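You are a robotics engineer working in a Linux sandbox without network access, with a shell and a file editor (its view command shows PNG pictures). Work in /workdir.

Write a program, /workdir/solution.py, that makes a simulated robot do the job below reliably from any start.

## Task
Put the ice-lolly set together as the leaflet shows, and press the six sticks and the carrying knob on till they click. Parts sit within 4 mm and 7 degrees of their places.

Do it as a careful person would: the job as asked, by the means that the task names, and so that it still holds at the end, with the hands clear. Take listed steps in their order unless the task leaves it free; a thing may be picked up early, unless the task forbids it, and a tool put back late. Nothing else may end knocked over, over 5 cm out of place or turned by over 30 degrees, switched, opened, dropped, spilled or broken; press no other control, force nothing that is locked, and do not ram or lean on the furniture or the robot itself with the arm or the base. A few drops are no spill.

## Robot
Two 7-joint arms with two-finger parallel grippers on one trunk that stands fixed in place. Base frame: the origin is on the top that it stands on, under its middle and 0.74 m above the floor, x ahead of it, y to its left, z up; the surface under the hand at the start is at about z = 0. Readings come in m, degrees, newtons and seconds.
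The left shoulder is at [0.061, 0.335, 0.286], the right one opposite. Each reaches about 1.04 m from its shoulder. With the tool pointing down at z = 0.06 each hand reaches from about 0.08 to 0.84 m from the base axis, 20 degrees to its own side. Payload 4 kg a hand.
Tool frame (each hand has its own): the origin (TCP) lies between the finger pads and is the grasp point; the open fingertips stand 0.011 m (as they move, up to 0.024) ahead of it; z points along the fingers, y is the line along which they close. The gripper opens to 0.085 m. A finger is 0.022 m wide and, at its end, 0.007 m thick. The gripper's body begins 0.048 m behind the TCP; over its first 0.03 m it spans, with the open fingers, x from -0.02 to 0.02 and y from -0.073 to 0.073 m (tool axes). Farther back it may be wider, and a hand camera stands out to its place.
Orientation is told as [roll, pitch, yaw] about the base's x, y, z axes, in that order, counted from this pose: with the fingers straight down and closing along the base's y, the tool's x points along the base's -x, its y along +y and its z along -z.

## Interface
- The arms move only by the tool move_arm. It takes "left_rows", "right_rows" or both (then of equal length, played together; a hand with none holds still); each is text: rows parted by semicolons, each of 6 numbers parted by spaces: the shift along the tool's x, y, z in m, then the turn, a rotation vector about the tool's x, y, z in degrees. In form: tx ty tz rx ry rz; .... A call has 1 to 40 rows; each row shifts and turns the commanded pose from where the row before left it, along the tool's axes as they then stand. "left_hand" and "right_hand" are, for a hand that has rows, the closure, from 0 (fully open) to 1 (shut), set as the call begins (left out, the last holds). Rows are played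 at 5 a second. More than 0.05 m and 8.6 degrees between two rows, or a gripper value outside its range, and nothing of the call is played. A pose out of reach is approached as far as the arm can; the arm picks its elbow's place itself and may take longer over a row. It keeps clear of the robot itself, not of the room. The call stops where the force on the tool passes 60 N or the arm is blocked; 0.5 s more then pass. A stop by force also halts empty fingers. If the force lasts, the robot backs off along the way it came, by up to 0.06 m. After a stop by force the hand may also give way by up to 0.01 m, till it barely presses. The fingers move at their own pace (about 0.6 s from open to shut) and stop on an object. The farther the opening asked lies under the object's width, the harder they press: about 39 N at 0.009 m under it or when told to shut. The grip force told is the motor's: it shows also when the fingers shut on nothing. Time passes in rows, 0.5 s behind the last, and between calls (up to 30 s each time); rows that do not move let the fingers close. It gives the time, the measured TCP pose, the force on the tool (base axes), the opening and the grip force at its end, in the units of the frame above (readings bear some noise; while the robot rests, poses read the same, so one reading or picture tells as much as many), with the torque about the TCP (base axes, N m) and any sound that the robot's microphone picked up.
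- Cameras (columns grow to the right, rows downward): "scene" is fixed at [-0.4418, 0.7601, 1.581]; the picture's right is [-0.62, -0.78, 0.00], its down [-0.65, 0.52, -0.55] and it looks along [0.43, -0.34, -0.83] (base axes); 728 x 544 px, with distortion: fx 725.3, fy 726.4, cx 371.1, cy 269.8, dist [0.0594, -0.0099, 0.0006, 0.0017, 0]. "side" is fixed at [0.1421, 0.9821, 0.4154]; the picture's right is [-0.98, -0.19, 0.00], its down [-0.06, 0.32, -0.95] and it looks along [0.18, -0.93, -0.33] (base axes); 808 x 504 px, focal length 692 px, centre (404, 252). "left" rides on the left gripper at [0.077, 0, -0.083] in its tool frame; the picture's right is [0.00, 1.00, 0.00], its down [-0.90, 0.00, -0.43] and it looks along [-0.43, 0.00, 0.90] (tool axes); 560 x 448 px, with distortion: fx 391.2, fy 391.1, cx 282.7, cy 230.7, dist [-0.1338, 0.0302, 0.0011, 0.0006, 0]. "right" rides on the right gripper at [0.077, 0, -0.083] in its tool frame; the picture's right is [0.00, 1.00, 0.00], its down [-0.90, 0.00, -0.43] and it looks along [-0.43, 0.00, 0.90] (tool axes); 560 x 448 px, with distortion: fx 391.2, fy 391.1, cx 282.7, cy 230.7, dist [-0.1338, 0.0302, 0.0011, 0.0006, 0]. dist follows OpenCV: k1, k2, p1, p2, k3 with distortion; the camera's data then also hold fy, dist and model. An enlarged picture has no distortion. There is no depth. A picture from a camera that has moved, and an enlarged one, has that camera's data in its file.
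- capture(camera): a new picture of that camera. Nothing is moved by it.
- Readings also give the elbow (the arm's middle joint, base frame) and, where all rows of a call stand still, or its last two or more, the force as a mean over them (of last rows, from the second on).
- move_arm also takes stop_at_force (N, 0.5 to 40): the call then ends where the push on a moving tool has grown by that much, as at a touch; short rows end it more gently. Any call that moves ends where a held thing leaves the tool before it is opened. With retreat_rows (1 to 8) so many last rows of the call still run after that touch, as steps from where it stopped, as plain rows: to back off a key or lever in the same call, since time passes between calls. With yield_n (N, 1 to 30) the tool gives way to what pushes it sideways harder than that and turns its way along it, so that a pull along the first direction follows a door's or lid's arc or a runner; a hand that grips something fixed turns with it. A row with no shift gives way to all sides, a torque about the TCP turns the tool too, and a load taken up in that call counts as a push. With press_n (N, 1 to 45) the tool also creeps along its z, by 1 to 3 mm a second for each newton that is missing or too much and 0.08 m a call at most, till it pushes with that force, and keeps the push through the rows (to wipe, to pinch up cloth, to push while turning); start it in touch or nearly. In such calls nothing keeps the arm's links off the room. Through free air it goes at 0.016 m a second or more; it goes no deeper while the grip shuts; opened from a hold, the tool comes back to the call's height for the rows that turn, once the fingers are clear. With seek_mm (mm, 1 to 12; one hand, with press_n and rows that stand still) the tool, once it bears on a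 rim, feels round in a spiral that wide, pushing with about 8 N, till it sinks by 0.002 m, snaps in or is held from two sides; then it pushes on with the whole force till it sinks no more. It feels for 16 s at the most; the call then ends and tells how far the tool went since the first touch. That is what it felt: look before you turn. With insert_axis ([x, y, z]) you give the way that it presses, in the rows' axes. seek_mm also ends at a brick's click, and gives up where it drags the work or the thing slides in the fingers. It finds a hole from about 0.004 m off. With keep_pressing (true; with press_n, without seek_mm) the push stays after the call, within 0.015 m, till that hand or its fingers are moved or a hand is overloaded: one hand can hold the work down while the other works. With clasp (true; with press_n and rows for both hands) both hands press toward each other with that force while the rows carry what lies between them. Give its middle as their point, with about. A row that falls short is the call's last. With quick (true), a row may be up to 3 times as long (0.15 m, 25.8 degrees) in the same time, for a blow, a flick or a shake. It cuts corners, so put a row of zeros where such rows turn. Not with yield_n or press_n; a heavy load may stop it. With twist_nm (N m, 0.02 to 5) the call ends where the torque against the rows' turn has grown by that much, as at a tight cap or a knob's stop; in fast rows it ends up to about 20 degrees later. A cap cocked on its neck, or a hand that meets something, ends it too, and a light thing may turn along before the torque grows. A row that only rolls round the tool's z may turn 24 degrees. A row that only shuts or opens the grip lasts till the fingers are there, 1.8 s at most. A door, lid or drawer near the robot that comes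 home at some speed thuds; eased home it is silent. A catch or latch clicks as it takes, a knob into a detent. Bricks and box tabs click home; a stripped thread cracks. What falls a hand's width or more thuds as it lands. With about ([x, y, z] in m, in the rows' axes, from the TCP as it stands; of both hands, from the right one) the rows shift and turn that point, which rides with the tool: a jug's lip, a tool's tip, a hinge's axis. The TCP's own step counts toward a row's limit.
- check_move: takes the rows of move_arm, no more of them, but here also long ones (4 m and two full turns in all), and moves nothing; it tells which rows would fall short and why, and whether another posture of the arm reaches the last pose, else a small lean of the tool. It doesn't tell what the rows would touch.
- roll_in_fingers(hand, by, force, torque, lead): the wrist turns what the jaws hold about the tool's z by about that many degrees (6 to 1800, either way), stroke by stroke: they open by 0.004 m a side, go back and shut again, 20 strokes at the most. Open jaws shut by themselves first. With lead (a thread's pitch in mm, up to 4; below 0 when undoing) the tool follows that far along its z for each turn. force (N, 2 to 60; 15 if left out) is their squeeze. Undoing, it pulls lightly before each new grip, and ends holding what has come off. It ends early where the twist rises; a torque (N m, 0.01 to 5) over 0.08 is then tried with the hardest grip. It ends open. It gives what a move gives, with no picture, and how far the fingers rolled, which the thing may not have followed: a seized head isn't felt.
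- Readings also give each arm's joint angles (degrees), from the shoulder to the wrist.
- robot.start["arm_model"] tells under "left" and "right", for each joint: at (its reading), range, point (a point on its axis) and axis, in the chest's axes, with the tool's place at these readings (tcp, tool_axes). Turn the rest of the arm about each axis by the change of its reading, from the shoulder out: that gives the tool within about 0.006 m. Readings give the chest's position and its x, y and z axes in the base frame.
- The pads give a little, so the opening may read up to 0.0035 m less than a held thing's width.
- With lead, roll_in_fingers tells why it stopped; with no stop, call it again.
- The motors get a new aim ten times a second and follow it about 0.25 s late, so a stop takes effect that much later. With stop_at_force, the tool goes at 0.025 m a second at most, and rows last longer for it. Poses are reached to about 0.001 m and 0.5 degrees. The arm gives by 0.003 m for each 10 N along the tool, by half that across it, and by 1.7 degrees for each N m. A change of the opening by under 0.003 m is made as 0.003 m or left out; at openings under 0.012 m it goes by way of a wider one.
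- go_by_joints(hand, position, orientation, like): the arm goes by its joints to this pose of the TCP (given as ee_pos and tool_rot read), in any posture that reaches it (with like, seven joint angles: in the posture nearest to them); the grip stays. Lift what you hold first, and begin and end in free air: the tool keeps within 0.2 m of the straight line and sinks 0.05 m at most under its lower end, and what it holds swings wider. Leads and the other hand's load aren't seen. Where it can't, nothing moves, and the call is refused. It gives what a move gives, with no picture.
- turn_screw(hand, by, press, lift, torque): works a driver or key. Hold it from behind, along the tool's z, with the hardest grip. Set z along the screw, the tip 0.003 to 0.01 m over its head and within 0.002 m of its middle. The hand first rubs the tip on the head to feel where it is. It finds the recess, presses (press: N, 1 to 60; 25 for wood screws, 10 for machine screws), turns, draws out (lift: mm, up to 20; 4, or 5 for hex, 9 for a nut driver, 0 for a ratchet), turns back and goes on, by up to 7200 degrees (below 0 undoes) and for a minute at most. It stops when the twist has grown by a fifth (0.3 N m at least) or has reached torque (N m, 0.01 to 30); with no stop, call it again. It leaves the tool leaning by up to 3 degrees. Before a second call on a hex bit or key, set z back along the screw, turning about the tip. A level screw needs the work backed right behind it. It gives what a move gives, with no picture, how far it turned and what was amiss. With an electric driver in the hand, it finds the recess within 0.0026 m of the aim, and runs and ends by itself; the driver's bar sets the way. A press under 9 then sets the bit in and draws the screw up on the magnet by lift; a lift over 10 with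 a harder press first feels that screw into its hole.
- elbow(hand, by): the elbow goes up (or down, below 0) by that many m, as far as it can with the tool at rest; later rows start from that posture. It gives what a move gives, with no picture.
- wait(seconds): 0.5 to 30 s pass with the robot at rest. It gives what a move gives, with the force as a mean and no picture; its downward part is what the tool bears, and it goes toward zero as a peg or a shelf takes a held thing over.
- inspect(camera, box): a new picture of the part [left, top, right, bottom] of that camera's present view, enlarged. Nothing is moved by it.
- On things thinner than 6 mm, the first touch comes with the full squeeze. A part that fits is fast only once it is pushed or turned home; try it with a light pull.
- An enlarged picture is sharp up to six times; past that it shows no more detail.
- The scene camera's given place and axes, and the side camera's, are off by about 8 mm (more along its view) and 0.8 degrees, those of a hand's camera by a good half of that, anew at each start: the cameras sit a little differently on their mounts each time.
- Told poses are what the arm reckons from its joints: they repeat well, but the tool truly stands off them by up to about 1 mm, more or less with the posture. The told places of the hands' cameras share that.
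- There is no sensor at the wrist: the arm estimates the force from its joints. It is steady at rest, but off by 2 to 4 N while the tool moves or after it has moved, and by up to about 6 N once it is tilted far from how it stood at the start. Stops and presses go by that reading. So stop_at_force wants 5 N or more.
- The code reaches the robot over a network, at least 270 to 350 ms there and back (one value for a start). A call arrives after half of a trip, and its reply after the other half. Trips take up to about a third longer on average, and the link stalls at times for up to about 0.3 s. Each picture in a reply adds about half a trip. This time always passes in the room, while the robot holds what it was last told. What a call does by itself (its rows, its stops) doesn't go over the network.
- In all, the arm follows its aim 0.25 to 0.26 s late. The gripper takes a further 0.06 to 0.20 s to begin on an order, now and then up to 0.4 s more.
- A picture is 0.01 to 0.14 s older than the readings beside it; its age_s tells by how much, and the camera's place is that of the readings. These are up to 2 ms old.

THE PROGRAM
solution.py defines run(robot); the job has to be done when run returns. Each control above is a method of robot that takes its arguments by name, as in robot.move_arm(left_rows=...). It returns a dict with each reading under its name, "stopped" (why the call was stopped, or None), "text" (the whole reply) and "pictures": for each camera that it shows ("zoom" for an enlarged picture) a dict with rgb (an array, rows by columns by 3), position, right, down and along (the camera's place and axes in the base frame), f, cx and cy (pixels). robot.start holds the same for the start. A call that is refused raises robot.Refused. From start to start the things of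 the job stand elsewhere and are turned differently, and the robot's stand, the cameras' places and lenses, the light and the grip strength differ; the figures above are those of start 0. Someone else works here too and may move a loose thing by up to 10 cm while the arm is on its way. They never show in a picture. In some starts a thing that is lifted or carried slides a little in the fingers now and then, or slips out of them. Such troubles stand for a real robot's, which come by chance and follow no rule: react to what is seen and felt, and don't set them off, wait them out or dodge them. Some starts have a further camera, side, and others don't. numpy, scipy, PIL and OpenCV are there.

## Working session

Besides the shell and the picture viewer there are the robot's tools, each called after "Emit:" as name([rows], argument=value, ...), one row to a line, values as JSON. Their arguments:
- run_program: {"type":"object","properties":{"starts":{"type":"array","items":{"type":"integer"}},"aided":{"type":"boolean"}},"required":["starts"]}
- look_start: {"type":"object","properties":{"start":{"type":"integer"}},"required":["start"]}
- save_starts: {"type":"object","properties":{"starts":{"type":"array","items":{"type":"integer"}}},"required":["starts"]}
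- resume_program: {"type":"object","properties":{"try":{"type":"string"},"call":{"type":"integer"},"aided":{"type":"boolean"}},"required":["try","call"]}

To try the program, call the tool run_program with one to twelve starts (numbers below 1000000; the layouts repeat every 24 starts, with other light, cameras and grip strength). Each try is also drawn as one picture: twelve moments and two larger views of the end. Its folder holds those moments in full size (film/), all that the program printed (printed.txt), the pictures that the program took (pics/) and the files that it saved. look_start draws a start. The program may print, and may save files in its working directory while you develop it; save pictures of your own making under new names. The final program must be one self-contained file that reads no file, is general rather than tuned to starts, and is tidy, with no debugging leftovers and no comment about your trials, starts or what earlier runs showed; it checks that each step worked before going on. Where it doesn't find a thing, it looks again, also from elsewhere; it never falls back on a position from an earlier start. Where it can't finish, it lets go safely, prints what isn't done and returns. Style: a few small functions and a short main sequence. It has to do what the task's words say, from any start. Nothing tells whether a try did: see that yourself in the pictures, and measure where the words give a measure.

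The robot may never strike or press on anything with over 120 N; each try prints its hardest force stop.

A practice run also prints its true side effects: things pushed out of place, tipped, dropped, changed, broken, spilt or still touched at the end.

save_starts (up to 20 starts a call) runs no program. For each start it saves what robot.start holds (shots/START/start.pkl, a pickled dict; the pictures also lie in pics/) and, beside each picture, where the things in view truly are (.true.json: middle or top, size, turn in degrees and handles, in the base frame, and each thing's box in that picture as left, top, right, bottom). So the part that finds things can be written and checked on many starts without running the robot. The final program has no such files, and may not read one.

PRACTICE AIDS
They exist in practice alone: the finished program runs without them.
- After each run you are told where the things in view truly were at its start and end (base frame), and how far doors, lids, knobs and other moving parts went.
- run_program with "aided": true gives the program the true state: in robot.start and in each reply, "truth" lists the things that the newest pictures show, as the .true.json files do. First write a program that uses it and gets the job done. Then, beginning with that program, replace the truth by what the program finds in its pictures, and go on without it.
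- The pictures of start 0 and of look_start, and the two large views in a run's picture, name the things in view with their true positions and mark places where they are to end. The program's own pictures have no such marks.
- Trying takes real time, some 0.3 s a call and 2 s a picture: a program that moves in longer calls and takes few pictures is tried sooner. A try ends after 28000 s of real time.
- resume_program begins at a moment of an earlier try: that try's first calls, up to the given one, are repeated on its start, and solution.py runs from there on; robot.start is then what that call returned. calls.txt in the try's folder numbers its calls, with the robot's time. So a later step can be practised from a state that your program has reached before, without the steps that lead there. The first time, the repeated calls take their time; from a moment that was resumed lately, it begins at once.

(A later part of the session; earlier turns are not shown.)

View /workdir/v/a.png

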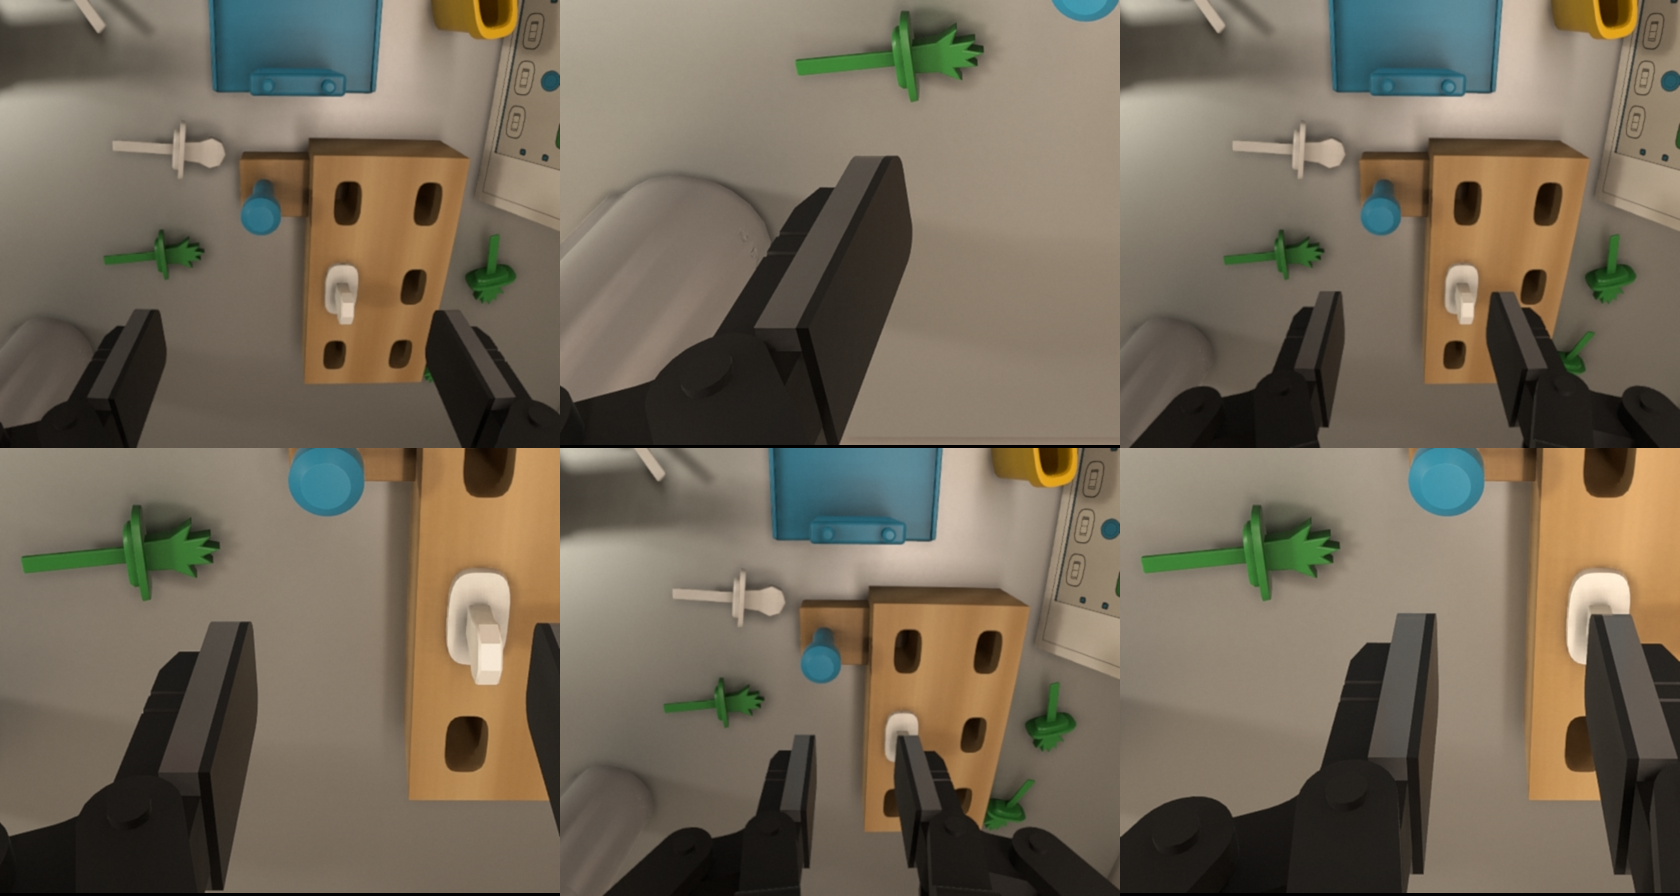

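View /workdir/v/b.png

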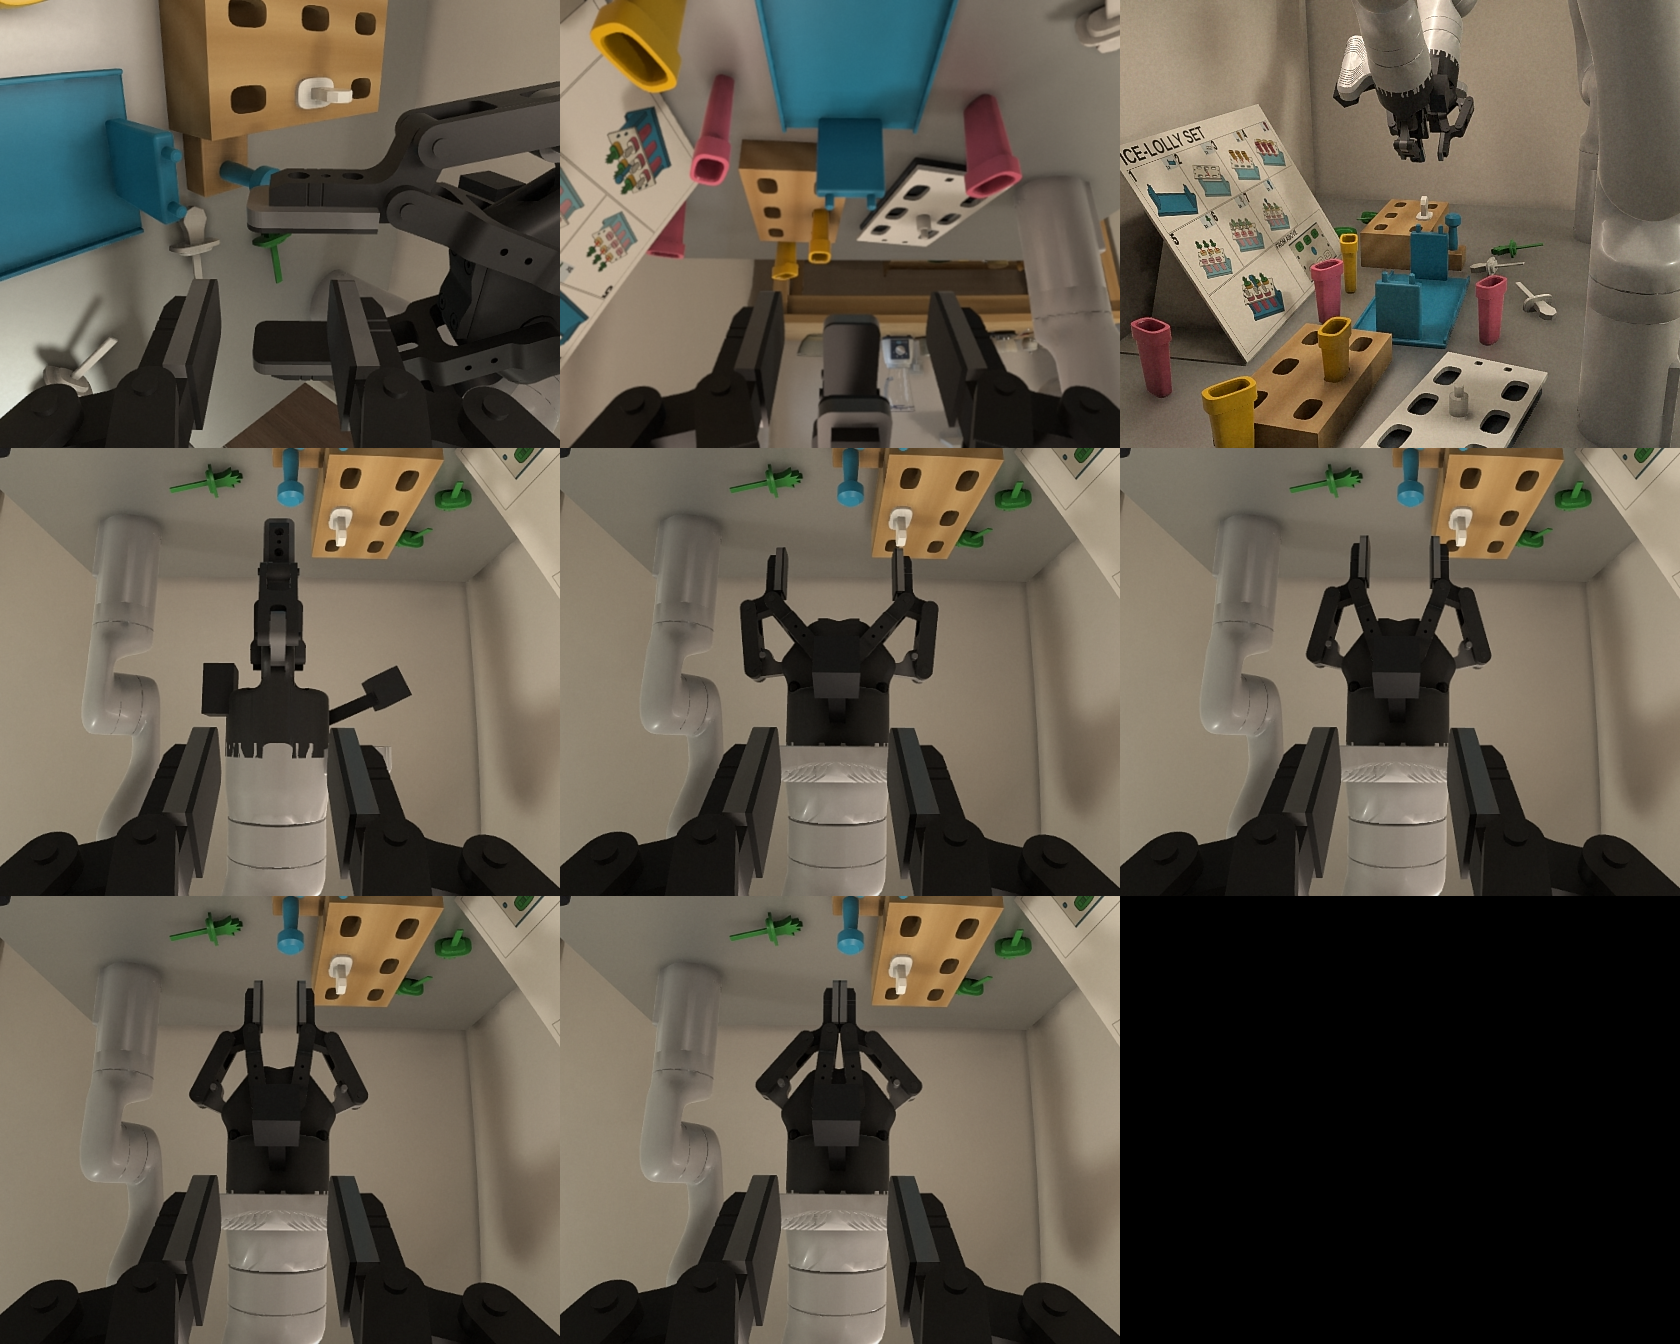

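```bash
cd /workdir; ls; ls dev runs; cat dev/base.py
```

```text
dev
pics
runs
shots
solution.py
start0
tab.py
v
dev:
base.py
cam0l.pkl
cam0r.pkl
geo.py
kin.py
m1.py
m2.py
m3.py
m4.py
mont.py
rect.py
top.py

runs:
002_start1
004_start0
005_start0
006_start0
007_start0
007_start2
007_start8
import numpy as np, cv2, pickle, os, time
from scipy.spatial.transform import Rotation as Rot
R0=np.diag([-1.,1.,-1.])
def rpy(r,p,y): return Rot.from_euler('xyz',[r,p,y],degrees=True).as_matrix()@R0
class Bot:
    def __init__(s,robot):
        s.r=robot; s.last=robot.start; s.log=[]
    def pose(s,h):
        return np.array(s.last[h+'_ee_pos']), rpy(*s.last[h+'_tool_rot'])
    def rows(s,h,way,step=0.04,turn=8):
        p,R=s.pose(h); out=[]
        for q,Q in way:
            q=np.array(q,float)
            rv=Rot.from_matrix(R.T@Q).as_rotvec(degrees=True)
            n=max(1,int(np.ceil(max(np.linalg.norm(q-p)/step,np.linalg.norm(rv)/turn))))
            d=(q-p)/n; dR=Rot.from_rotvec(rv/n,degrees=True).as_matrix()
            for i in range(n):
                out.append(np.r_[R.T@d,rv/n]); R=R@dR
            p=q
        return out
    def go(s,h,way,grip=None,step=0.04,turn=8,still=0,**kw):
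        rows=s.rows(h,way,step,turn)+[np.zeros(6)]*still
        for i in range(0,len(rows),40):
            a={h+'_rows':';'.join(' '.join('%.5f'%v for v in r) for r in rows[i:i+40])}
            if grip is not None: a[h+'_hand']=grip
            s.last=s.r.move_arm(**a,**kw)
            if s.last['stopped']: print('STOP',s.last['stopped']); break
        return s.last
    def cap(s,c,tag=''):
        r=s.r.capture(camera=c); s.log.append((tag,r)); return r
    def zoom(s,c,box,tag=''):
        r=s.r.inspect(camera=c,box=list(box)); s.log.append((tag,r)); return r
    def save(s,name='log.pkl'):
        pickle.dump(s.log,open(name,'wb'))
CAMP=np.array([0.077,0,-0.083]); CAMA=np.array([-0.431,0,0.9024])
def look(pt,dist,R):
    return (np.array(pt)-R@CAMA*dist-R@CAMP, R)
def proj(pic,P):
    P=np.atleast_2d(P)-pic['position']
    x=P@pic['right']/(P@pic['along']); y=P@pic['down']/(P@pic['along'])
    k=pic.get('dist',np.zeros(5)); r2=x*x+y*y; g=1+k[0]*r2+k[1]*r2*r2
    xd=x*g+2*k[2]*x*y+k[3]*(r2+2*x*x); yd=y*g+k[2]*(r2+2*y*y)+2*k[3]*x*y
    return np.c_[pic['f']*xd+pic['cx'],pic.get('fy',pic['f'])*yd+pic['cy']]
def shot(b,h,pt,size,tag):
    r=b.cap(h,tag); r['pose']=b.pose(h); pic=r['pictures'][h]
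    zoomat(b,h,pic,pt,size,tag)
    return pic
def zoomat(b,h,pic,pt,size,tag):
    u=proj(pic,pt)[0]; d=np.linalg.norm(np.array(pt)-pic['position']); w=pic['f']*size/d/2
    box=[max(0,u[0]-w),max(0,u[1]-w*.8),min(560,u[0]+w),min(448,u[1]+w*.8)]
    try:
        z=b.zoom(h,[int(v) for v in box],tag+'_z'); z['pose']=b.pose(h)
    except Exception as e: print(e)
SIGN={'left':np.array([-1,1,1,1,1,1,1.]),'right':np.array([1,1,-1,1,-1,1,-1.])}
SH={'left':np.array([.06,.33,.2857]),'right':np.array([.06,-.33,.2857])}
L1,L2,L3=.4208,.3144,.3095
def Ry(a): return Rot.from_euler('y',a).as_matrix()
def zyz(R,flip=False):
    b=np.arccos(np.clip(R[2,2],-1,1)); a=np.arctan2(R[1,2],R[0,2]); c=np.arctan2(R[2,1],-R[2,0])
    if flip: a,b,c=a+np.pi,-b,c+np.pi
    return (np.array([a,b,c])+np.pi)%(2*np.pi)-np.pi
def ik(h,p,R,psi=0):
    W=np.array(p)-L3*R[:,2]; v=W-SH[h]; d=np.linalg.norm(v); v=v/d
    if not .245<d<.73: return None
    q4=np.pi-np.arccos((L1**2+L2**2-d*d)/(2*L1*L2)); al=np.arccos((L1**2+d*d-L2**2)/(2*L1*d))
    up=np.array([0,0,1.])-v[2]*v; up/=np.linalg.norm(up); up=Rot.from_rotvec(v*np.radians(psi)).apply(up)
    z3=np.cos(al)*v+np.sin(al)*up; y3=np.cross(up,v); R3=np.c_[np.cross(y3,z3),y3,z3]
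    a=min((zyz(R3,f) for f in (0,1)),key=lambda a:abs(a[2]))
    w=zyz((R3@Ry(q4)).T@R@np.diag([-1,-1,1.]))
    q=np.degrees(np.r_[a,q4,w])*SIGN[h]
    return q if (abs(q)<[173,124,173,144,173,115,173]).all() else None
def torpy(R): return Rot.from_matrix(R@R0).as_euler('xyz',degrees=True)
def joint(b,h,p,R,psi=0):
    q=ik(h,p,R,psi)
    if q is None: print('no ik',h,p,torpy(R)); return False
    t0=time.time(); s0=b.last['time']
    try: b.last=b.r.go_by_joints(hand=h,position=[float(v) for v in p],orientation=[float(v) for v in torpy(R)],like=[float(v) for v in q])
    except b.r.Refused as e: print('refused',e,h,p,torpy(R),q); return False
    print(h,'want',q.round(1),'got',b.last[h+'_joint angles'],'err',((b.pose(h)[0]-p)*1000).round(1),'sim %.1f real %.1f'%(b.last['time']-s0,time.time()-t0),b.last['stopped'])
    return True
def tool(yaw,pitch=0,roll=0): return rpy(0,0,yaw)@Rot.from_euler('yx',[pitch,roll],degrees=True).as_matrix()
def view(b,h,pt,d,yaw,pitch,sizes,tag,roll=0):
    p,R=look(pt,d,tool(yaw,pitch,roll))
    if not joint(b,h,p,R): return
    t0=time.time()
    r=b.cap(h,tag); r['pose']=b.pose(h); r['hand']=h; pic=r['pictures'][h]; t1=time.time()
    for s in sizes:
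        q,s=(pt,s) if np.isscalar(s) else s
        zoomat(b,h,pic,q,s,tag); b.log[-1][1]['hand']=h
    print('pic real',t1-t0,time.time()-t1)
def mv(b,h,p,R,**kw):
    t0=time.time(); s0=b.last['time']
    r=b.go(h,[(p,R)],step=.049,turn=8.5,**kw); q=ik(h,p,R)
    print(h,'psi0',None if q is None else q.round(0),'got',r[h+'_joint angles'],'elb',r[h+'_elbow'],'err',((b.pose(h)[0]-p)*1000).round(1),'sim %.1f real %.1f'%(r['time']-s0,time.time()-t0),r['stopped'])
    return r
def snap(b,h,tag,box=None):
    r=b.cap(h,tag) if box is None else b.zoom(h,box,tag)
    r['pose']=b.pose(h); r['hand']=h; r['state']={k:v for k,v in b.last.items() if k not in('pictures',)}
    return list(r['pictures'].values())[0]
```

```bash
cd /workdir; cat dev/geo.py; cat dev/kin.py; cat dev/mont.py; cat tab.py
```

```text
"""offline measuring of the parts"""
import sys; sys.path.insert(0,'/workdir/dev')
from base import *
from mont import *
from scipy.spatial import ConvexHull
from scipy.optimize import least_squares
def unit(v): return v/(np.linalg.norm(v,axis=-1,keepdims=True)+1e-12)
def oval(a,b,z,power=2,at=(0,0),count=32):
    t=np.arange(count)*2*np.pi/count
    c,s=np.cos(t),np.sin(t); r=(abs(c)**power+abs(s)**power)**(-1/power)
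    return np.c_[at[0]+a*c*r,at[1]+b*s*r,np.full(count,z)]
def rectr(a,b,z,at=(0,0)): return np.array([[at[0]+a*i,at[1]+b*j,z] for i,j in((1,1),(-1,1),(-1,-1),(1,-1))],float)
def loft(rings,ends=(True,True),solid=True,sub=None):
    V=np.array(rings,float)/1000; N=np.roll(V,-1,1)
    F=unit(np.cross(N[1:]-V[:-1],V[1:]-N[:-1]))
    up=unit(np.cross(V[0],N[0]).sum(0)); cap=np.broadcast_to(up,V[0].shape)[None]
    G=np.concatenate([-cap,F,cap]); k=slice(0 if ends[0] else 1,None if ends[1] else -1)
    E=np.concatenate([np.stack([V[k],N[k],G[:-1][k],G[1:][k]],2).reshape(-1,4,3),np.stack([V[:-1],V[1:],F,np.roll(F,1,1)],2).reshape(-1,4,3)])
    H=[np.unique(ConvexHull(V[i:i+2].reshape(-1,3)).equations.round(6),axis=0) for i in range(len(V)-1) if solid and (V[i+1]-V[i]).mean(0)@up>1e-4]
    return E,H
class Shape:
    def __init__(s,parts,gap=.002,like=None):
        E=np.concatenate([p[0] for p in parts]); s.hulls=[h for p in parts for h in p[1]]
        n=np.maximum(1,np.round(np.linalg.norm(E[:,1]-E[:,0],axis=1)/gap)).astype(int) if like is None else like.n
        s.n=n; i=np.repeat(np.arange(len(E)),n); f=np.concatenate([(np.arange(k)+.5)/k for k in n])[:,None]
        s.p=E[i,0]*(1-f)+E[i,1]*f; s.t=unit(E[i,1]-E[i,0]); s.n1=E[i,2]; s.n2=E[i,3]; s.crease=(s.n1*s.n2).sum(1)<.85
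    def seen(s,eye):
        v=unit(eye-s.p); a=(v*s.n1).sum(1); b=(v*s.n2).sum(1)
        i=np.flatnonzero((a*b<0)|((a>0)&(b>0)&s.crease)); p=s.p[i]; v=v[i]; ok=np.ones(len(i),bool)
        for H in s.hulls:
            num=-(p@H[:,:3].T+H[:,3]+1.5e-4); den=v@H[:,:3].T; t=num/np.where(abs(den)<1e-9,1e-9,den)
            ok&=np.maximum(np.where(den<0,t,0).max(1),0)>=np.where(den>=0,t,9).min(1)
        return i[ok]
def T(p,R=np.eye(3)):
    M=np.eye(4);M[:3,:3]=R;M[:3,3]=p;return M
def tw(x): return T(np.array(x[:3]),Rot.from_rotvec(x[3:]).as_matrix())
def app(M,p): return p@M[:3,:3].T+M[:3,3]
def camT(pic):
    R=np.c_[pic['right'],pic['down'],pic['along']]; u,_,v=np.linalg.svd(R); return T(pic['position'],u@v)
def pj(pic,Pc):
    x=Pc[...,0]/Pc[...,2];y=Pc[...,1]/Pc[...,2]
    k=pic.get('dist',np.zeros(5)); r2=x*x+y*y; g=1+k[0]*r2+k[1]*r2*r2
    return np.stack([pic['f']*(x*g+2*k[2]*x*y+k[3]*(r2+2*x*x))+pic['cx']-.5,pic.get('fy',pic['f'])*(y*g+k[2]*(r2+2*y*y)+2*k[3]*x*y)+pic['cy']-.5],-1)
def match(pic,shape,M,R):
    """M: object in camera"""
    if 'F' not in pic: pic['F']=cv2.GaussianBlur(np.sqrt(pic['rgb'].astype(np.float32)/255),(0,0),.8)
    i=shape.seen(np.linalg.inv(M)[:3,3]); u=pj(pic,app(M,shape.p[i])); t=unit(pj(pic,app(M,shape.p[i]+shape.t[i]*1e-4))-u); n=t[:,::-1]*[1,-1]
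    ok=(u>R+2).all(1)&(u<np.array(pic['rgb'].shape[1::-1])-R-3).all(1); i,u,t,n=i[ok],u[ok],t[ok],n[ok]
    if not len(i): return i,u,n,np.zeros(0)
    o=np.arange(-R-1,R+1.01,.5); pr=0
    for k in(-1.5,0,1.5):
        g=(u[:,None]+o[None,:,None]*n[:,None]+k*t[:,None]).astype(np.float32); pr=pr+cv2.remap(pic['F'],g[...,0],g[...,1],cv2.INTER_LINEAR)/3
    m=np.linalg.norm(pr[:,2:]-pr[:,:-2],axis=2); o=o[1:-1]
    pk=(m[:,1:-1]>=m[:,2:])&(m[:,1:-1]>m[:,:-2]); sc=np.sqrt(m[:,1:-1])*pk*np.exp(-(o[1:-1]/R)**2); j=sc.argmax(1)+1; r=np.arange(len(i))
    a,b,c=m[r,j-1],m[r,j],m[r,j+1]; d=o[j]+.25*(a-c)/np.minimum(a-2*b+c,-1e-9)
    w=np.clip((b-.006)/.03,0,1)*(sc.max(1)>0)
    return i,u+n*np.where(w>0,d,0)[:,None],n,w
def draw(pic,shape,M,im=None):
    im=pic['rgb'].copy() if im is None else im; i=shape.seen(np.linalg.inv(M)[:3,3])
    for u in pj(pic,app(M,shape.p[i])):
        if abs(u).max()<2000: cv2.circle(im,(int(u[0]*16),int(u[1]*16)),10,(255,0,0),-1,cv2.LINE_AA,4)
    return im
def solve(pics,make,dims,free,pose,cam,pfree,cfree,radii=(8,5,3,2,2),perview=0.0005):
    dims=dict(dims); pv=np.zeros((len(pics),3))
    keys=[]; grp=[]
    for p in pics:
        if not keys or np.linalg.norm(keys[-1]-p['position'])>.002: keys.append(p['position'])
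        grp.append(len(keys)-1)
    pv=np.zeros((len(keys),3))
    for Rmm in radii:
        sh=make(dims,None); ms=[]
        def MM(k,pose,cam,pv): return np.linalg.inv(T(pv[grp[k]])@camT(pics[k])@cam)@pose
        for k,p in enumerate(pics):
            M=MM(k,pose,cam,pv); s=p['f']/np.linalg.norm(M[:3,3])/1000
            ms.append(match(p,sh,M,max(2,int(Rmm*s)))+(s,))
        def un(x):
            d=dict(dims); d.update({k:dims[k]+v for k,v in zip(free,x)}); x=x[len(free):]
            a=np.zeros(6);a[pfree]=x[:len(pfree)];x=x[len(pfree):];c=np.zeros(6);c[cfree]=x[:len(cfree)]
            sc=np.array([1e-3]*3+[1e-2]*3)
            return d,pose@tw(a*sc),cam@tw(c*sc),pv+x[len(cfree):].reshape(-1,3)*1e-3
        cache={}
        def res(x):
            d,po,c,v=un(x); key=tuple(x[:len(free)])
            if key not in cache: cache[key]=make(d,sh)
            s2=cache[key]
            e=np.concatenate([((pj(p,app(MM(k,po,c,v),s2.p[i]))-u)*n).sum(1)*w/s for k,(p,(i,u,n,w,s)) in enumerate(zip(pics,ms))]); f=max(.15,Rmm/5)
            return np.r_[np.sign(e)*f*np.sqrt(np.log1p((e/f)**2)),v.ravel()/perview*1.,x[:len(free)]*.3]
        r=least_squares(res,np.zeros(len(free)+len(pfree)+len(cfree)+pv.size),max_nfev=6,x_scale=1.0)
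        dims,pose,cam,pv=un(r.x)
    print('median res mm',np.median(abs(r.fun[r.fun!=0])),{k:round(float(dims[k]),2) for k in free})
    print('pose',(pose[:3,3]*1000).round(2),Rot.from_matrix(pose[:3,:3]).as_euler('xyz',degrees=True).round(2),'cam',(cam[:3,3]*1000).round(2),Rot.from_matrix(cam[:3,:3]).as_rotvec(degrees=True).round(2)); print((pv*1000).round(2).tolist())
    sh=make(dims,None)
    return dims,pose,cam,[draw(p,sh,MM(k,pose,cam,pv)) for k,p in enumerate(pics)]
def Z(yaw,tilt=0): return Rot.from_euler('xz',[tilt,yaw],degrees=True).as_matrix()
import numpy as np,pickle
from scipy.spatial.transform import Rotation as Rot
def fk(m,chest,q):
    R=np.eye(3);t=np.zeros(3);pts=[];ax=[]
    for a0,p,a,v in zip(m['at'],m['point'],m['axis'],q):
        p=np.array(p);a=np.array(a)/np.linalg.norm(a)
        pts.append(R@p+t+chest);ax.append(R@a)
        Q=Rot.from_rotvec(a*np.radians(v-a0)).as_matrix()
        t=t+R@(p-Q@p);R=R@Q
    return np.array(pts),np.array(ax),R@np.array(m['tcp'])+t+chest,R@np.array(m['tool_axes']).T
import sys,pickle,numpy as np
from PIL import Image,ImageDraw
def mont(ims,out,cols=3,scale=1,labels=None):
    ims=[Image.fromarray(i) if isinstance(i,np.ndarray) else i for i in ims]
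    ims=[i.resize((int(i.width*scale),int(i.height*scale)),Image.LANCZOS) if scale!=1 else i for i in ims]
    w=max(i.width for i in ims);h=max(i.height for i in ims)
    W=Image.new('RGB',(w*min(cols,len(ims)),h*((len(ims)+cols-1)//cols)))
    for k,i in enumerate(ims):
        W.paste(i,((k%cols)*w,(k//cols)*h))
        if labels: ImageDraw.Draw(W).text(((k%cols)*w+3,(k//cols)*h+3),str(labels[k]),fill=(255,255,0))
    W.save(out)
def P(r): return list(r['pictures'].values())[0]
import json,glob,pickle,sys
for s in range(24):
    things={}
    for f in glob.glob(f'shots/{s}/pics/*.true.json'):
        for t in json.load(open(f))['things']:
            things[(t['name'],tuple(t['centre']))]=t
    st=pickle.load(open(f'shots/{s}/start.pkl','rb'))
    print('== start',s,list(st['pictures']),st['left_ee_pos'],st['right_ee_pos'],st['chest position'], st['left_joint angles'],st['right_joint angles'])
    print('   '+'; '.join(f"{k[0].replace('lolly ','')} {t['centre'][0]:.3f},{t['centre'][1]:.3f},{t['centre'][2]:.3f} y{t['yaw']:.0f}"+(f" t{t['tilt']}" if t['tilt'] else '') for k,t in sorted(things.items())))
```

```bash
cd /workdir; cat dev/m1.py dev/m2.py dev/m3.py dev/m4.py | head -200; cat solution.py | tail -40; cat dev/top.py
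```

```text
from geo import *
L=pickle.load(open('runs/006_start0/log.pkl','rb'))
def stand(d,like):
    ps=[loft([rectr(d['bx'],d['by'],0),rectr(d['bx'],d['by'],d['bz'])])]
    for s in(1,-1):
        ps.append(loft([rectr(d['rx'],d['rw'],z,(0,s*d['ry'])) for z in(d['bz'],d['rz'])],(False,True)))
        ps.append(loft([rectr(d['wx'],d['wy'],z,(s*d['px'],0)) for z in(d['bz'],d['wz'])]))
        for t in(1,-1):
            at=(s*d['px'],t*d['py']); ps.append(loft([oval(r,r,z,2,at,16) for r,z in((d['pr'],d['wz']),(d['pr'],d['cz']),(d['cr'],d['tz']))],(False,True)))
    return Shape(ps,like=like)
d=dict(bx=120,by=65,bz=5,rx=120,rw=1.5,ry=63.5,rz=13,wx=6,wy=29,px=108,wz=84,py=18,pr=4,cz=96,cr=2.5,tz=98)
pics=[P(L[i][1]) for i in range(18)]
cam=np.eye(4); pose=T((.335,.07,0),Z(-90))
d,pose,cam,ims=solve(pics,stand,d,[],pose,cam,[],[0,1,2,3,4,5],(10,10,6,4,3,2),perview=1e-5)
d,pose,cam,ims=solve(pics,stand,d,[k for k in d if k not in('bx','by','tz','px','py')],pose,cam,[],[0,1,2,3,4,5],(2,1.5,1,1),perview=.0003)
pickle.dump(cam,open('dev/cam0r.pkl','wb'))
mont([ims[i] for i in(0,2,4,7,8,17)],'v/a.png',3)
from geo import *
L=pickle.load(open('runs/006_start0/log.pkl','rb'))
for i,(t,r) in enumerate(L):
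    p=P(r)
    if not t.endswith('_z'): cap=p; continue
    v,u=np.mgrid[:p['rgb'].shape[0],:p['rgb'].shape[1]]
    ray=np.stack([(u-p['cx'])/p['f'],(v-p['cy'])/p['f'],np.ones(u.shape)],-1)*.28
    uv=pj(cap,app(np.linalg.inv(camT(cap))@camT(p),ray)).astype(np.float32)
    a=cv2.remap(cap['rgb'],uv[...,0],uv[...,1],cv2.INTER_CUBIC).astype(np.float32).mean(2); z=p['f']/cap['f']
    b=cv2.GaussianBlur(p['rgb'].astype(np.float32).mean(2),(0,0),z*.7)
    try:
        cc,W=cv2.findTransformECC(b[20:-20,20:-20],a[20:-20,20:-20],np.eye(2,3,dtype=np.float32),cv2.MOTION_AFFINE,(3,50,1e-5))
        c=np.array([260,202,1]); print(i,t,'zoom %.2f'%z,'cc %.3f'%cc,'shift in capture px',((W@c-c[:2])/z).round(2),'scale',W[0,0].round(4),W[1,1].round(4),p['rgb'].shape)
    except Exception as e: print(i,'fail')
from geo import *
L=pickle.load(open('runs/006_start0/log.pkl','rb'))
def hole(a,b,pw,at,z0,z1,count):
    E,H=loft([oval(a,b,z,pw,at,count) for z in(z0,z1)],(False,True),False)
    E=E[:count].copy(); E[:,2]*=-1
    return E,[]
def rack(d,like):
    ps=[loft([rectr(d['bx'],d['by'],z) for z in(0,d['bz'])]),
        loft([oval(r,r,z,2,(0,0),24) for r,z in((d['br'],d['bz']),(d['br'],d['b1']),(d['pr'],d['b1']),(d['pr'],d['cz']),(d['cr'],d['tz']))],(False,True))]
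    for s in(1,-1):
        for k in(-1,0,1): ps.append(hole(d['sa'],d['sb'],d['sp'],(k*d['sx'],s*d['sy']),0,d['bz'],32))
        for t in(1,-1): ps.append(hole(d['ha'],d['ha'],d['hp'],(s*d['px'],t*d['py']),0,d['bz'],16))
    return Shape(ps,like=like)
d=dict(bx=120,by=62,bz=4,br=10,b1=24,pr=5,cz=36,cr=4,tz=38,sa=22,sb=12.5,sp=4,sx=64,sy=40,ha=4.7,hp=4,px=108,py=18)
pics=[P(L[i][1]) for i in range(38,54)]
cam=np.eye(4); pose=T((.227,.37,.018),Z(-104))
d,pose,cam,ims=solve(pics,rack,d,[],pose,cam,[],[0,1,2,3,4,5],(12,10,6,4,3,2),perview=1e-5)
d,pose,cam,ims=solve(pics,rack,d,[k for k in d if k not in('bx','by','tz')],pose,cam,[0,1,5],[0,1,2,3,4,5],(2,1.5,1,1,.7),perview=.0003)
pickle.dump(cam,open('dev/cam0l.pkl','wb'))
mont([ims[i] for i in(0,1,2,3,5,7)],'v/a.png',3)
from geo import *
L=pickle.load(open('runs/006_start0/log.pkl','rb'))
M=pickle.load(open('runs/005_start0/log.pkl','rb'))
cam=pickle.load(open('dev/cam0r.pkl','rb'))
def mould(d,like):
    E,H=loft([oval(a,b,z,d['pw']) for a,b,z in((d['a0'],d['b0'],0),(d['a1'],d['b1'],d['cz']),(d['ca'],d['cb'],d['cz']),(d['ca'],d['cb'],86),(d['ia'],d['ib'],86),(d['ja'],d['jb'],d['jz']))],(True,False))
    return Shape([(E,H)],like=like)
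d=dict(pw=3.5,a0=16,b0=8.5,a1=21,b1=11.5,cz=72,ca=24.4,cb=13.4,ia=19.2,ib=10.5,ja=17.8,jb=9.3,jz=84)
pics=[P(L[i][1]) for i in (19,21,23,1+0,4)][:3]
pose=T((.446,.134,0),Z(64))
d,pose,_,ims=solve(pics,mould,d,[k for k in d if k[0]!='j'],pose,cam,[0,1,5],[],(3,2,1.5,1,1,.7),perview=.0003)
out=ims
def prism(pts,half):
    pts=np.array(pts,float); return loft([np.c_[pts[:,0],np.full(len(pts),y),pts[:,1]] for y in(half,-half)],solid=True)
def stick(kind):
  def f(d,like):
    ps=[loft([oval(a,b,z,d['pw']) for a,b,z in((d['ta'],d['tb'],-d['pz']),(d['pa'],d['pb'],-d['tz']),(d['pa'],d['pb'],0),(d['ca'],d['cb'],0),(d['ca'],d['cb'],d['cz']))]),
        loft([rectr(d['ba'],d['bb'],z) for z in(-d['bz'],-d['pz'])])]
    n=len([k for k in d if k[0]=='x']); half=[(d['x%d'%i],d['z%d'%i] if i else d['cz']) for i in range(n)]
    ps.append(prism(half+[(0,d['top'])]+[(-x,z) for x,z in half[::-1]],d['hb']))
    if kind=='g': ps[-1]=(ps[-1][0],[])
    return Shape(ps,like=like)
  return f
base=dict(pw=3.5,ta=16,tb=7.5,pz=5,pa=17,pb=8.5,tz=3.5,ca=24.4,cb=13.4,cz=4,ba=4.5,bb=1.5,bz=54,hb=5)
for kind,c,yaw,tilt,H,idx,ex in(('g',(.206,-.196,.015),90,102,95,(9,11,13,15),dict(x0=8,x1=8.5,z1=17,x2=15.5,z2=28,x3=7,z3=25,x4=7.8,z4=37,x5=3,z5=32,top=41)),('w',(.232,-.094,.015),82,103,93,(17,19,21),dict(x0=8,x1=9,z1=16,x2=13,z2=26,x3=10,z3=35,top=39))):
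    d=dict(base,**ex); pose=T(c,Z(yaw,tilt))@T((0,0,-H/2000+.054))
    pics=[P(M[i][1]) for i in idx]
    d,pose,_,ims=solve(pics,stick(kind),d,[],pose,cam,[0,1,2,3,4,5],[],(3,2,1.5),perview=.0003)
    d,pose,_,ims=solve(pics,stick(kind),d,list(d),pose,cam,[0,1,2,3,4,5],[],(1.5,1,1,.7,.7),perview=.0003)
    out+=ims[:3] if kind=='w' else [ims[0],ims[1],ims[3]]
def knob(d,like):
    return Shape([loft([oval(r,r,z) for r,z in((d['r0'],0),(d['r1'],d['z1']),(d['r2'],d['z2']),(d['r3'],d['z2']),(d['r3'],d['z3']),(d['r4'],62))])],like=like)
d=dict(r0=9,r1=9,z1=16,r2=7,z2=46,r3=14,z3=58,r4=9)
d,pose,_,ims=solve([P(L[i][1]) for i in(27,30,33,36)],knob,d,list(d),T((.311,-.125,.03)),cam,[0,1],[],(3,2,1.5,1,1,.7),perview=.0003)
mont(out+ims[1:],'v/a.png',3)
    print('pic real',t1-t0,time.time()-t1)
def mv(b,h,p,R,**kw):
    t0=time.time(); s0=b.last['time']
    r=b.go(h,[(p,R)],step=.049,turn=8.5,**kw); q=ik(h,p,R)
    print(h,'psi0',None if q is None else q.round(0),'got',r[h+'_joint angles'],'elb',r[h+'_elbow'],'err',((b.pose(h)[0]-p)*1000).round(1),'sim %.1f real %.1f'%(r['time']-s0,time.time()-t0),r['stopped'])
    return r
def snap(b,h,tag,box=None):
    r=b.cap(h,tag) if box is None else b.zoom(h,box,tag)
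    r['pose']=b.pose(h); r['hand']=h; r['state']={k:v for k,v in b.last.items() if k not in('pictures',)}
    return list(r['pictures'].values())[0]
def run(robot):
    b=Bot(robot); print('wall',time.time())
    joint(b,'left',(0.35,0.40,0.25),tool(180))
    h='right'
    mv(b,h,(0.33,-0.1,0.25),tool(-90))
    for g in (0,.42,.68,.88):
        r=b.go(h,[],grip=g,still=1); print(g,r['right_width'],r['time'])
        snap(b,h,'finger'); snap(b,h,'finger',(0,224,280,448) if g==0 else (100,200,380,424))
    for p,y in (((0.5,-0.3,0.2),-90),((0.45,-0.4,0.2),-150),((0.3,-0.4,0.2),-100),((0.2,-0.1,0.2),-100),((0.15,0.05,0.2),-180),((0.33,0.05,0.2),90),((0.33,-0.1,0.2),90)):
        mv(b,h,p,tool(y))
    r=b.r.move_arm(right_rows=';'.join(['0 0 0 0 0 -22.5']*4)); b.last=r; print(r['text'])
    r=b.r.move_arm(right_rows=';'.join(['0 0 0 0 0 22.5']*4)); b.last=r; print(r['text'])
    # handover pose
    H=np.array((0.34,0.0,0.22)); c=np.sqrt(.5)
    Rg=np.c_[(0,-c,-c),(1,0,0),(0,c,-c)]; Rg[:,1]=np.cross(Rg[:,2],Rg[:,0])
    Rt=np.c_[(1,0,0),(0,0,0),(0,-c,-c)].astype(float); Rt[:,1]=np.cross(Rt[:,2],Rt[:,0])
    mv(b,h,H-Rg[:,2]*.014,Rg,grip=.42)
    mv(b,'left',H-Rt[:,2]*.16,Rt,grip=.6)
    snap(b,'left','other'); snap(b,'right','other')
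    for d in (.08,.05,.033):
        r=mv(b,'left',H-Rt[:,2]*d,Rt); print(r['text'])
    snap(b,'left','other'); snap(b,'right','other'); snap(b,'side','other') if 0 else b.cap('side','other')
    mv(b,'left',H-Rt[:,2]*.2,Rt)
    # outline of the right gripper
    joint(b,'right',(0.3,-0.05,0.2),tool(180))
    p,R=look((0.3,-0.05,0.29),0.30,tool(-90,-55)); joint(b,'left',p,R); snap(b,'left','outline')
    mv(b,'right',(0.3,-0.05,0.2),tool(-90))
    for g in (0,.42,.68,1):
        b.go('right',[],grip=g,still=1); snap(b,'left','outline')
    b.save(); print('wall',time.time())
import sys; sys.path.insert(0,'/workdir/dev')
from base import *
from mont import *
def top(pic,z=0,x=(-0.2,0.85),y=(-0.7,0.95),res=0.002,grid=0.1):
    xs=np.arange(x[1],x[0],-res); ys=np.arange(y[1],y[0],-res)
    X,Y=np.meshgrid(xs,ys,indexing='ij')
    uv=proj(pic,np.c_[X.ravel(),Y.ravel(),np.full(X.size,z)]).astype(np.float32).reshape(X.shape+(2,))
    im=cv2.remap(pic['rgb'],uv[...,0],uv[...,1],cv2.INTER_CUBIC)
    if grid:
        o=im.copy()
        for g in np.arange(np.ceil(x[0]/grid)*grid,x[1],grid):
            r=int(round((x[1]-g)/res)); cv2.line(o,(0,r),(im.shape[1],r),(0,255,255),1); cv2.putText(im,'%.3g'%round(g,4),(0,r),0,0.35,(255,255,0))
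        for g in np.arange(np.ceil(y[0]/grid)*grid,y[1],grid):
            r=int(round((y[1]-g)/res)); cv2.line(o,(r,0),(r,im.shape[0]),(0,255,255),1); cv2.putText(im,'%.3g'%round(g,4),(r,10),0,0.35,(255,255,0))
        im=cv2.addWeighted(im,.75,o,.25,0)
    return im
if __name__=='__main__':
    ims=[];lab=[]
    for s,c in ((0,'scene'),(2,'scene'),(1,'scene'),(12,'scene'),(9,'scene'),(4,'scene')):
        ims.append(top(pickle.load(open(f'shots/{s}/start.pkl','rb'))['pictures'][c])); lab.append(s)
    mont(ims,'v/a.png',2,labels=lab)
```

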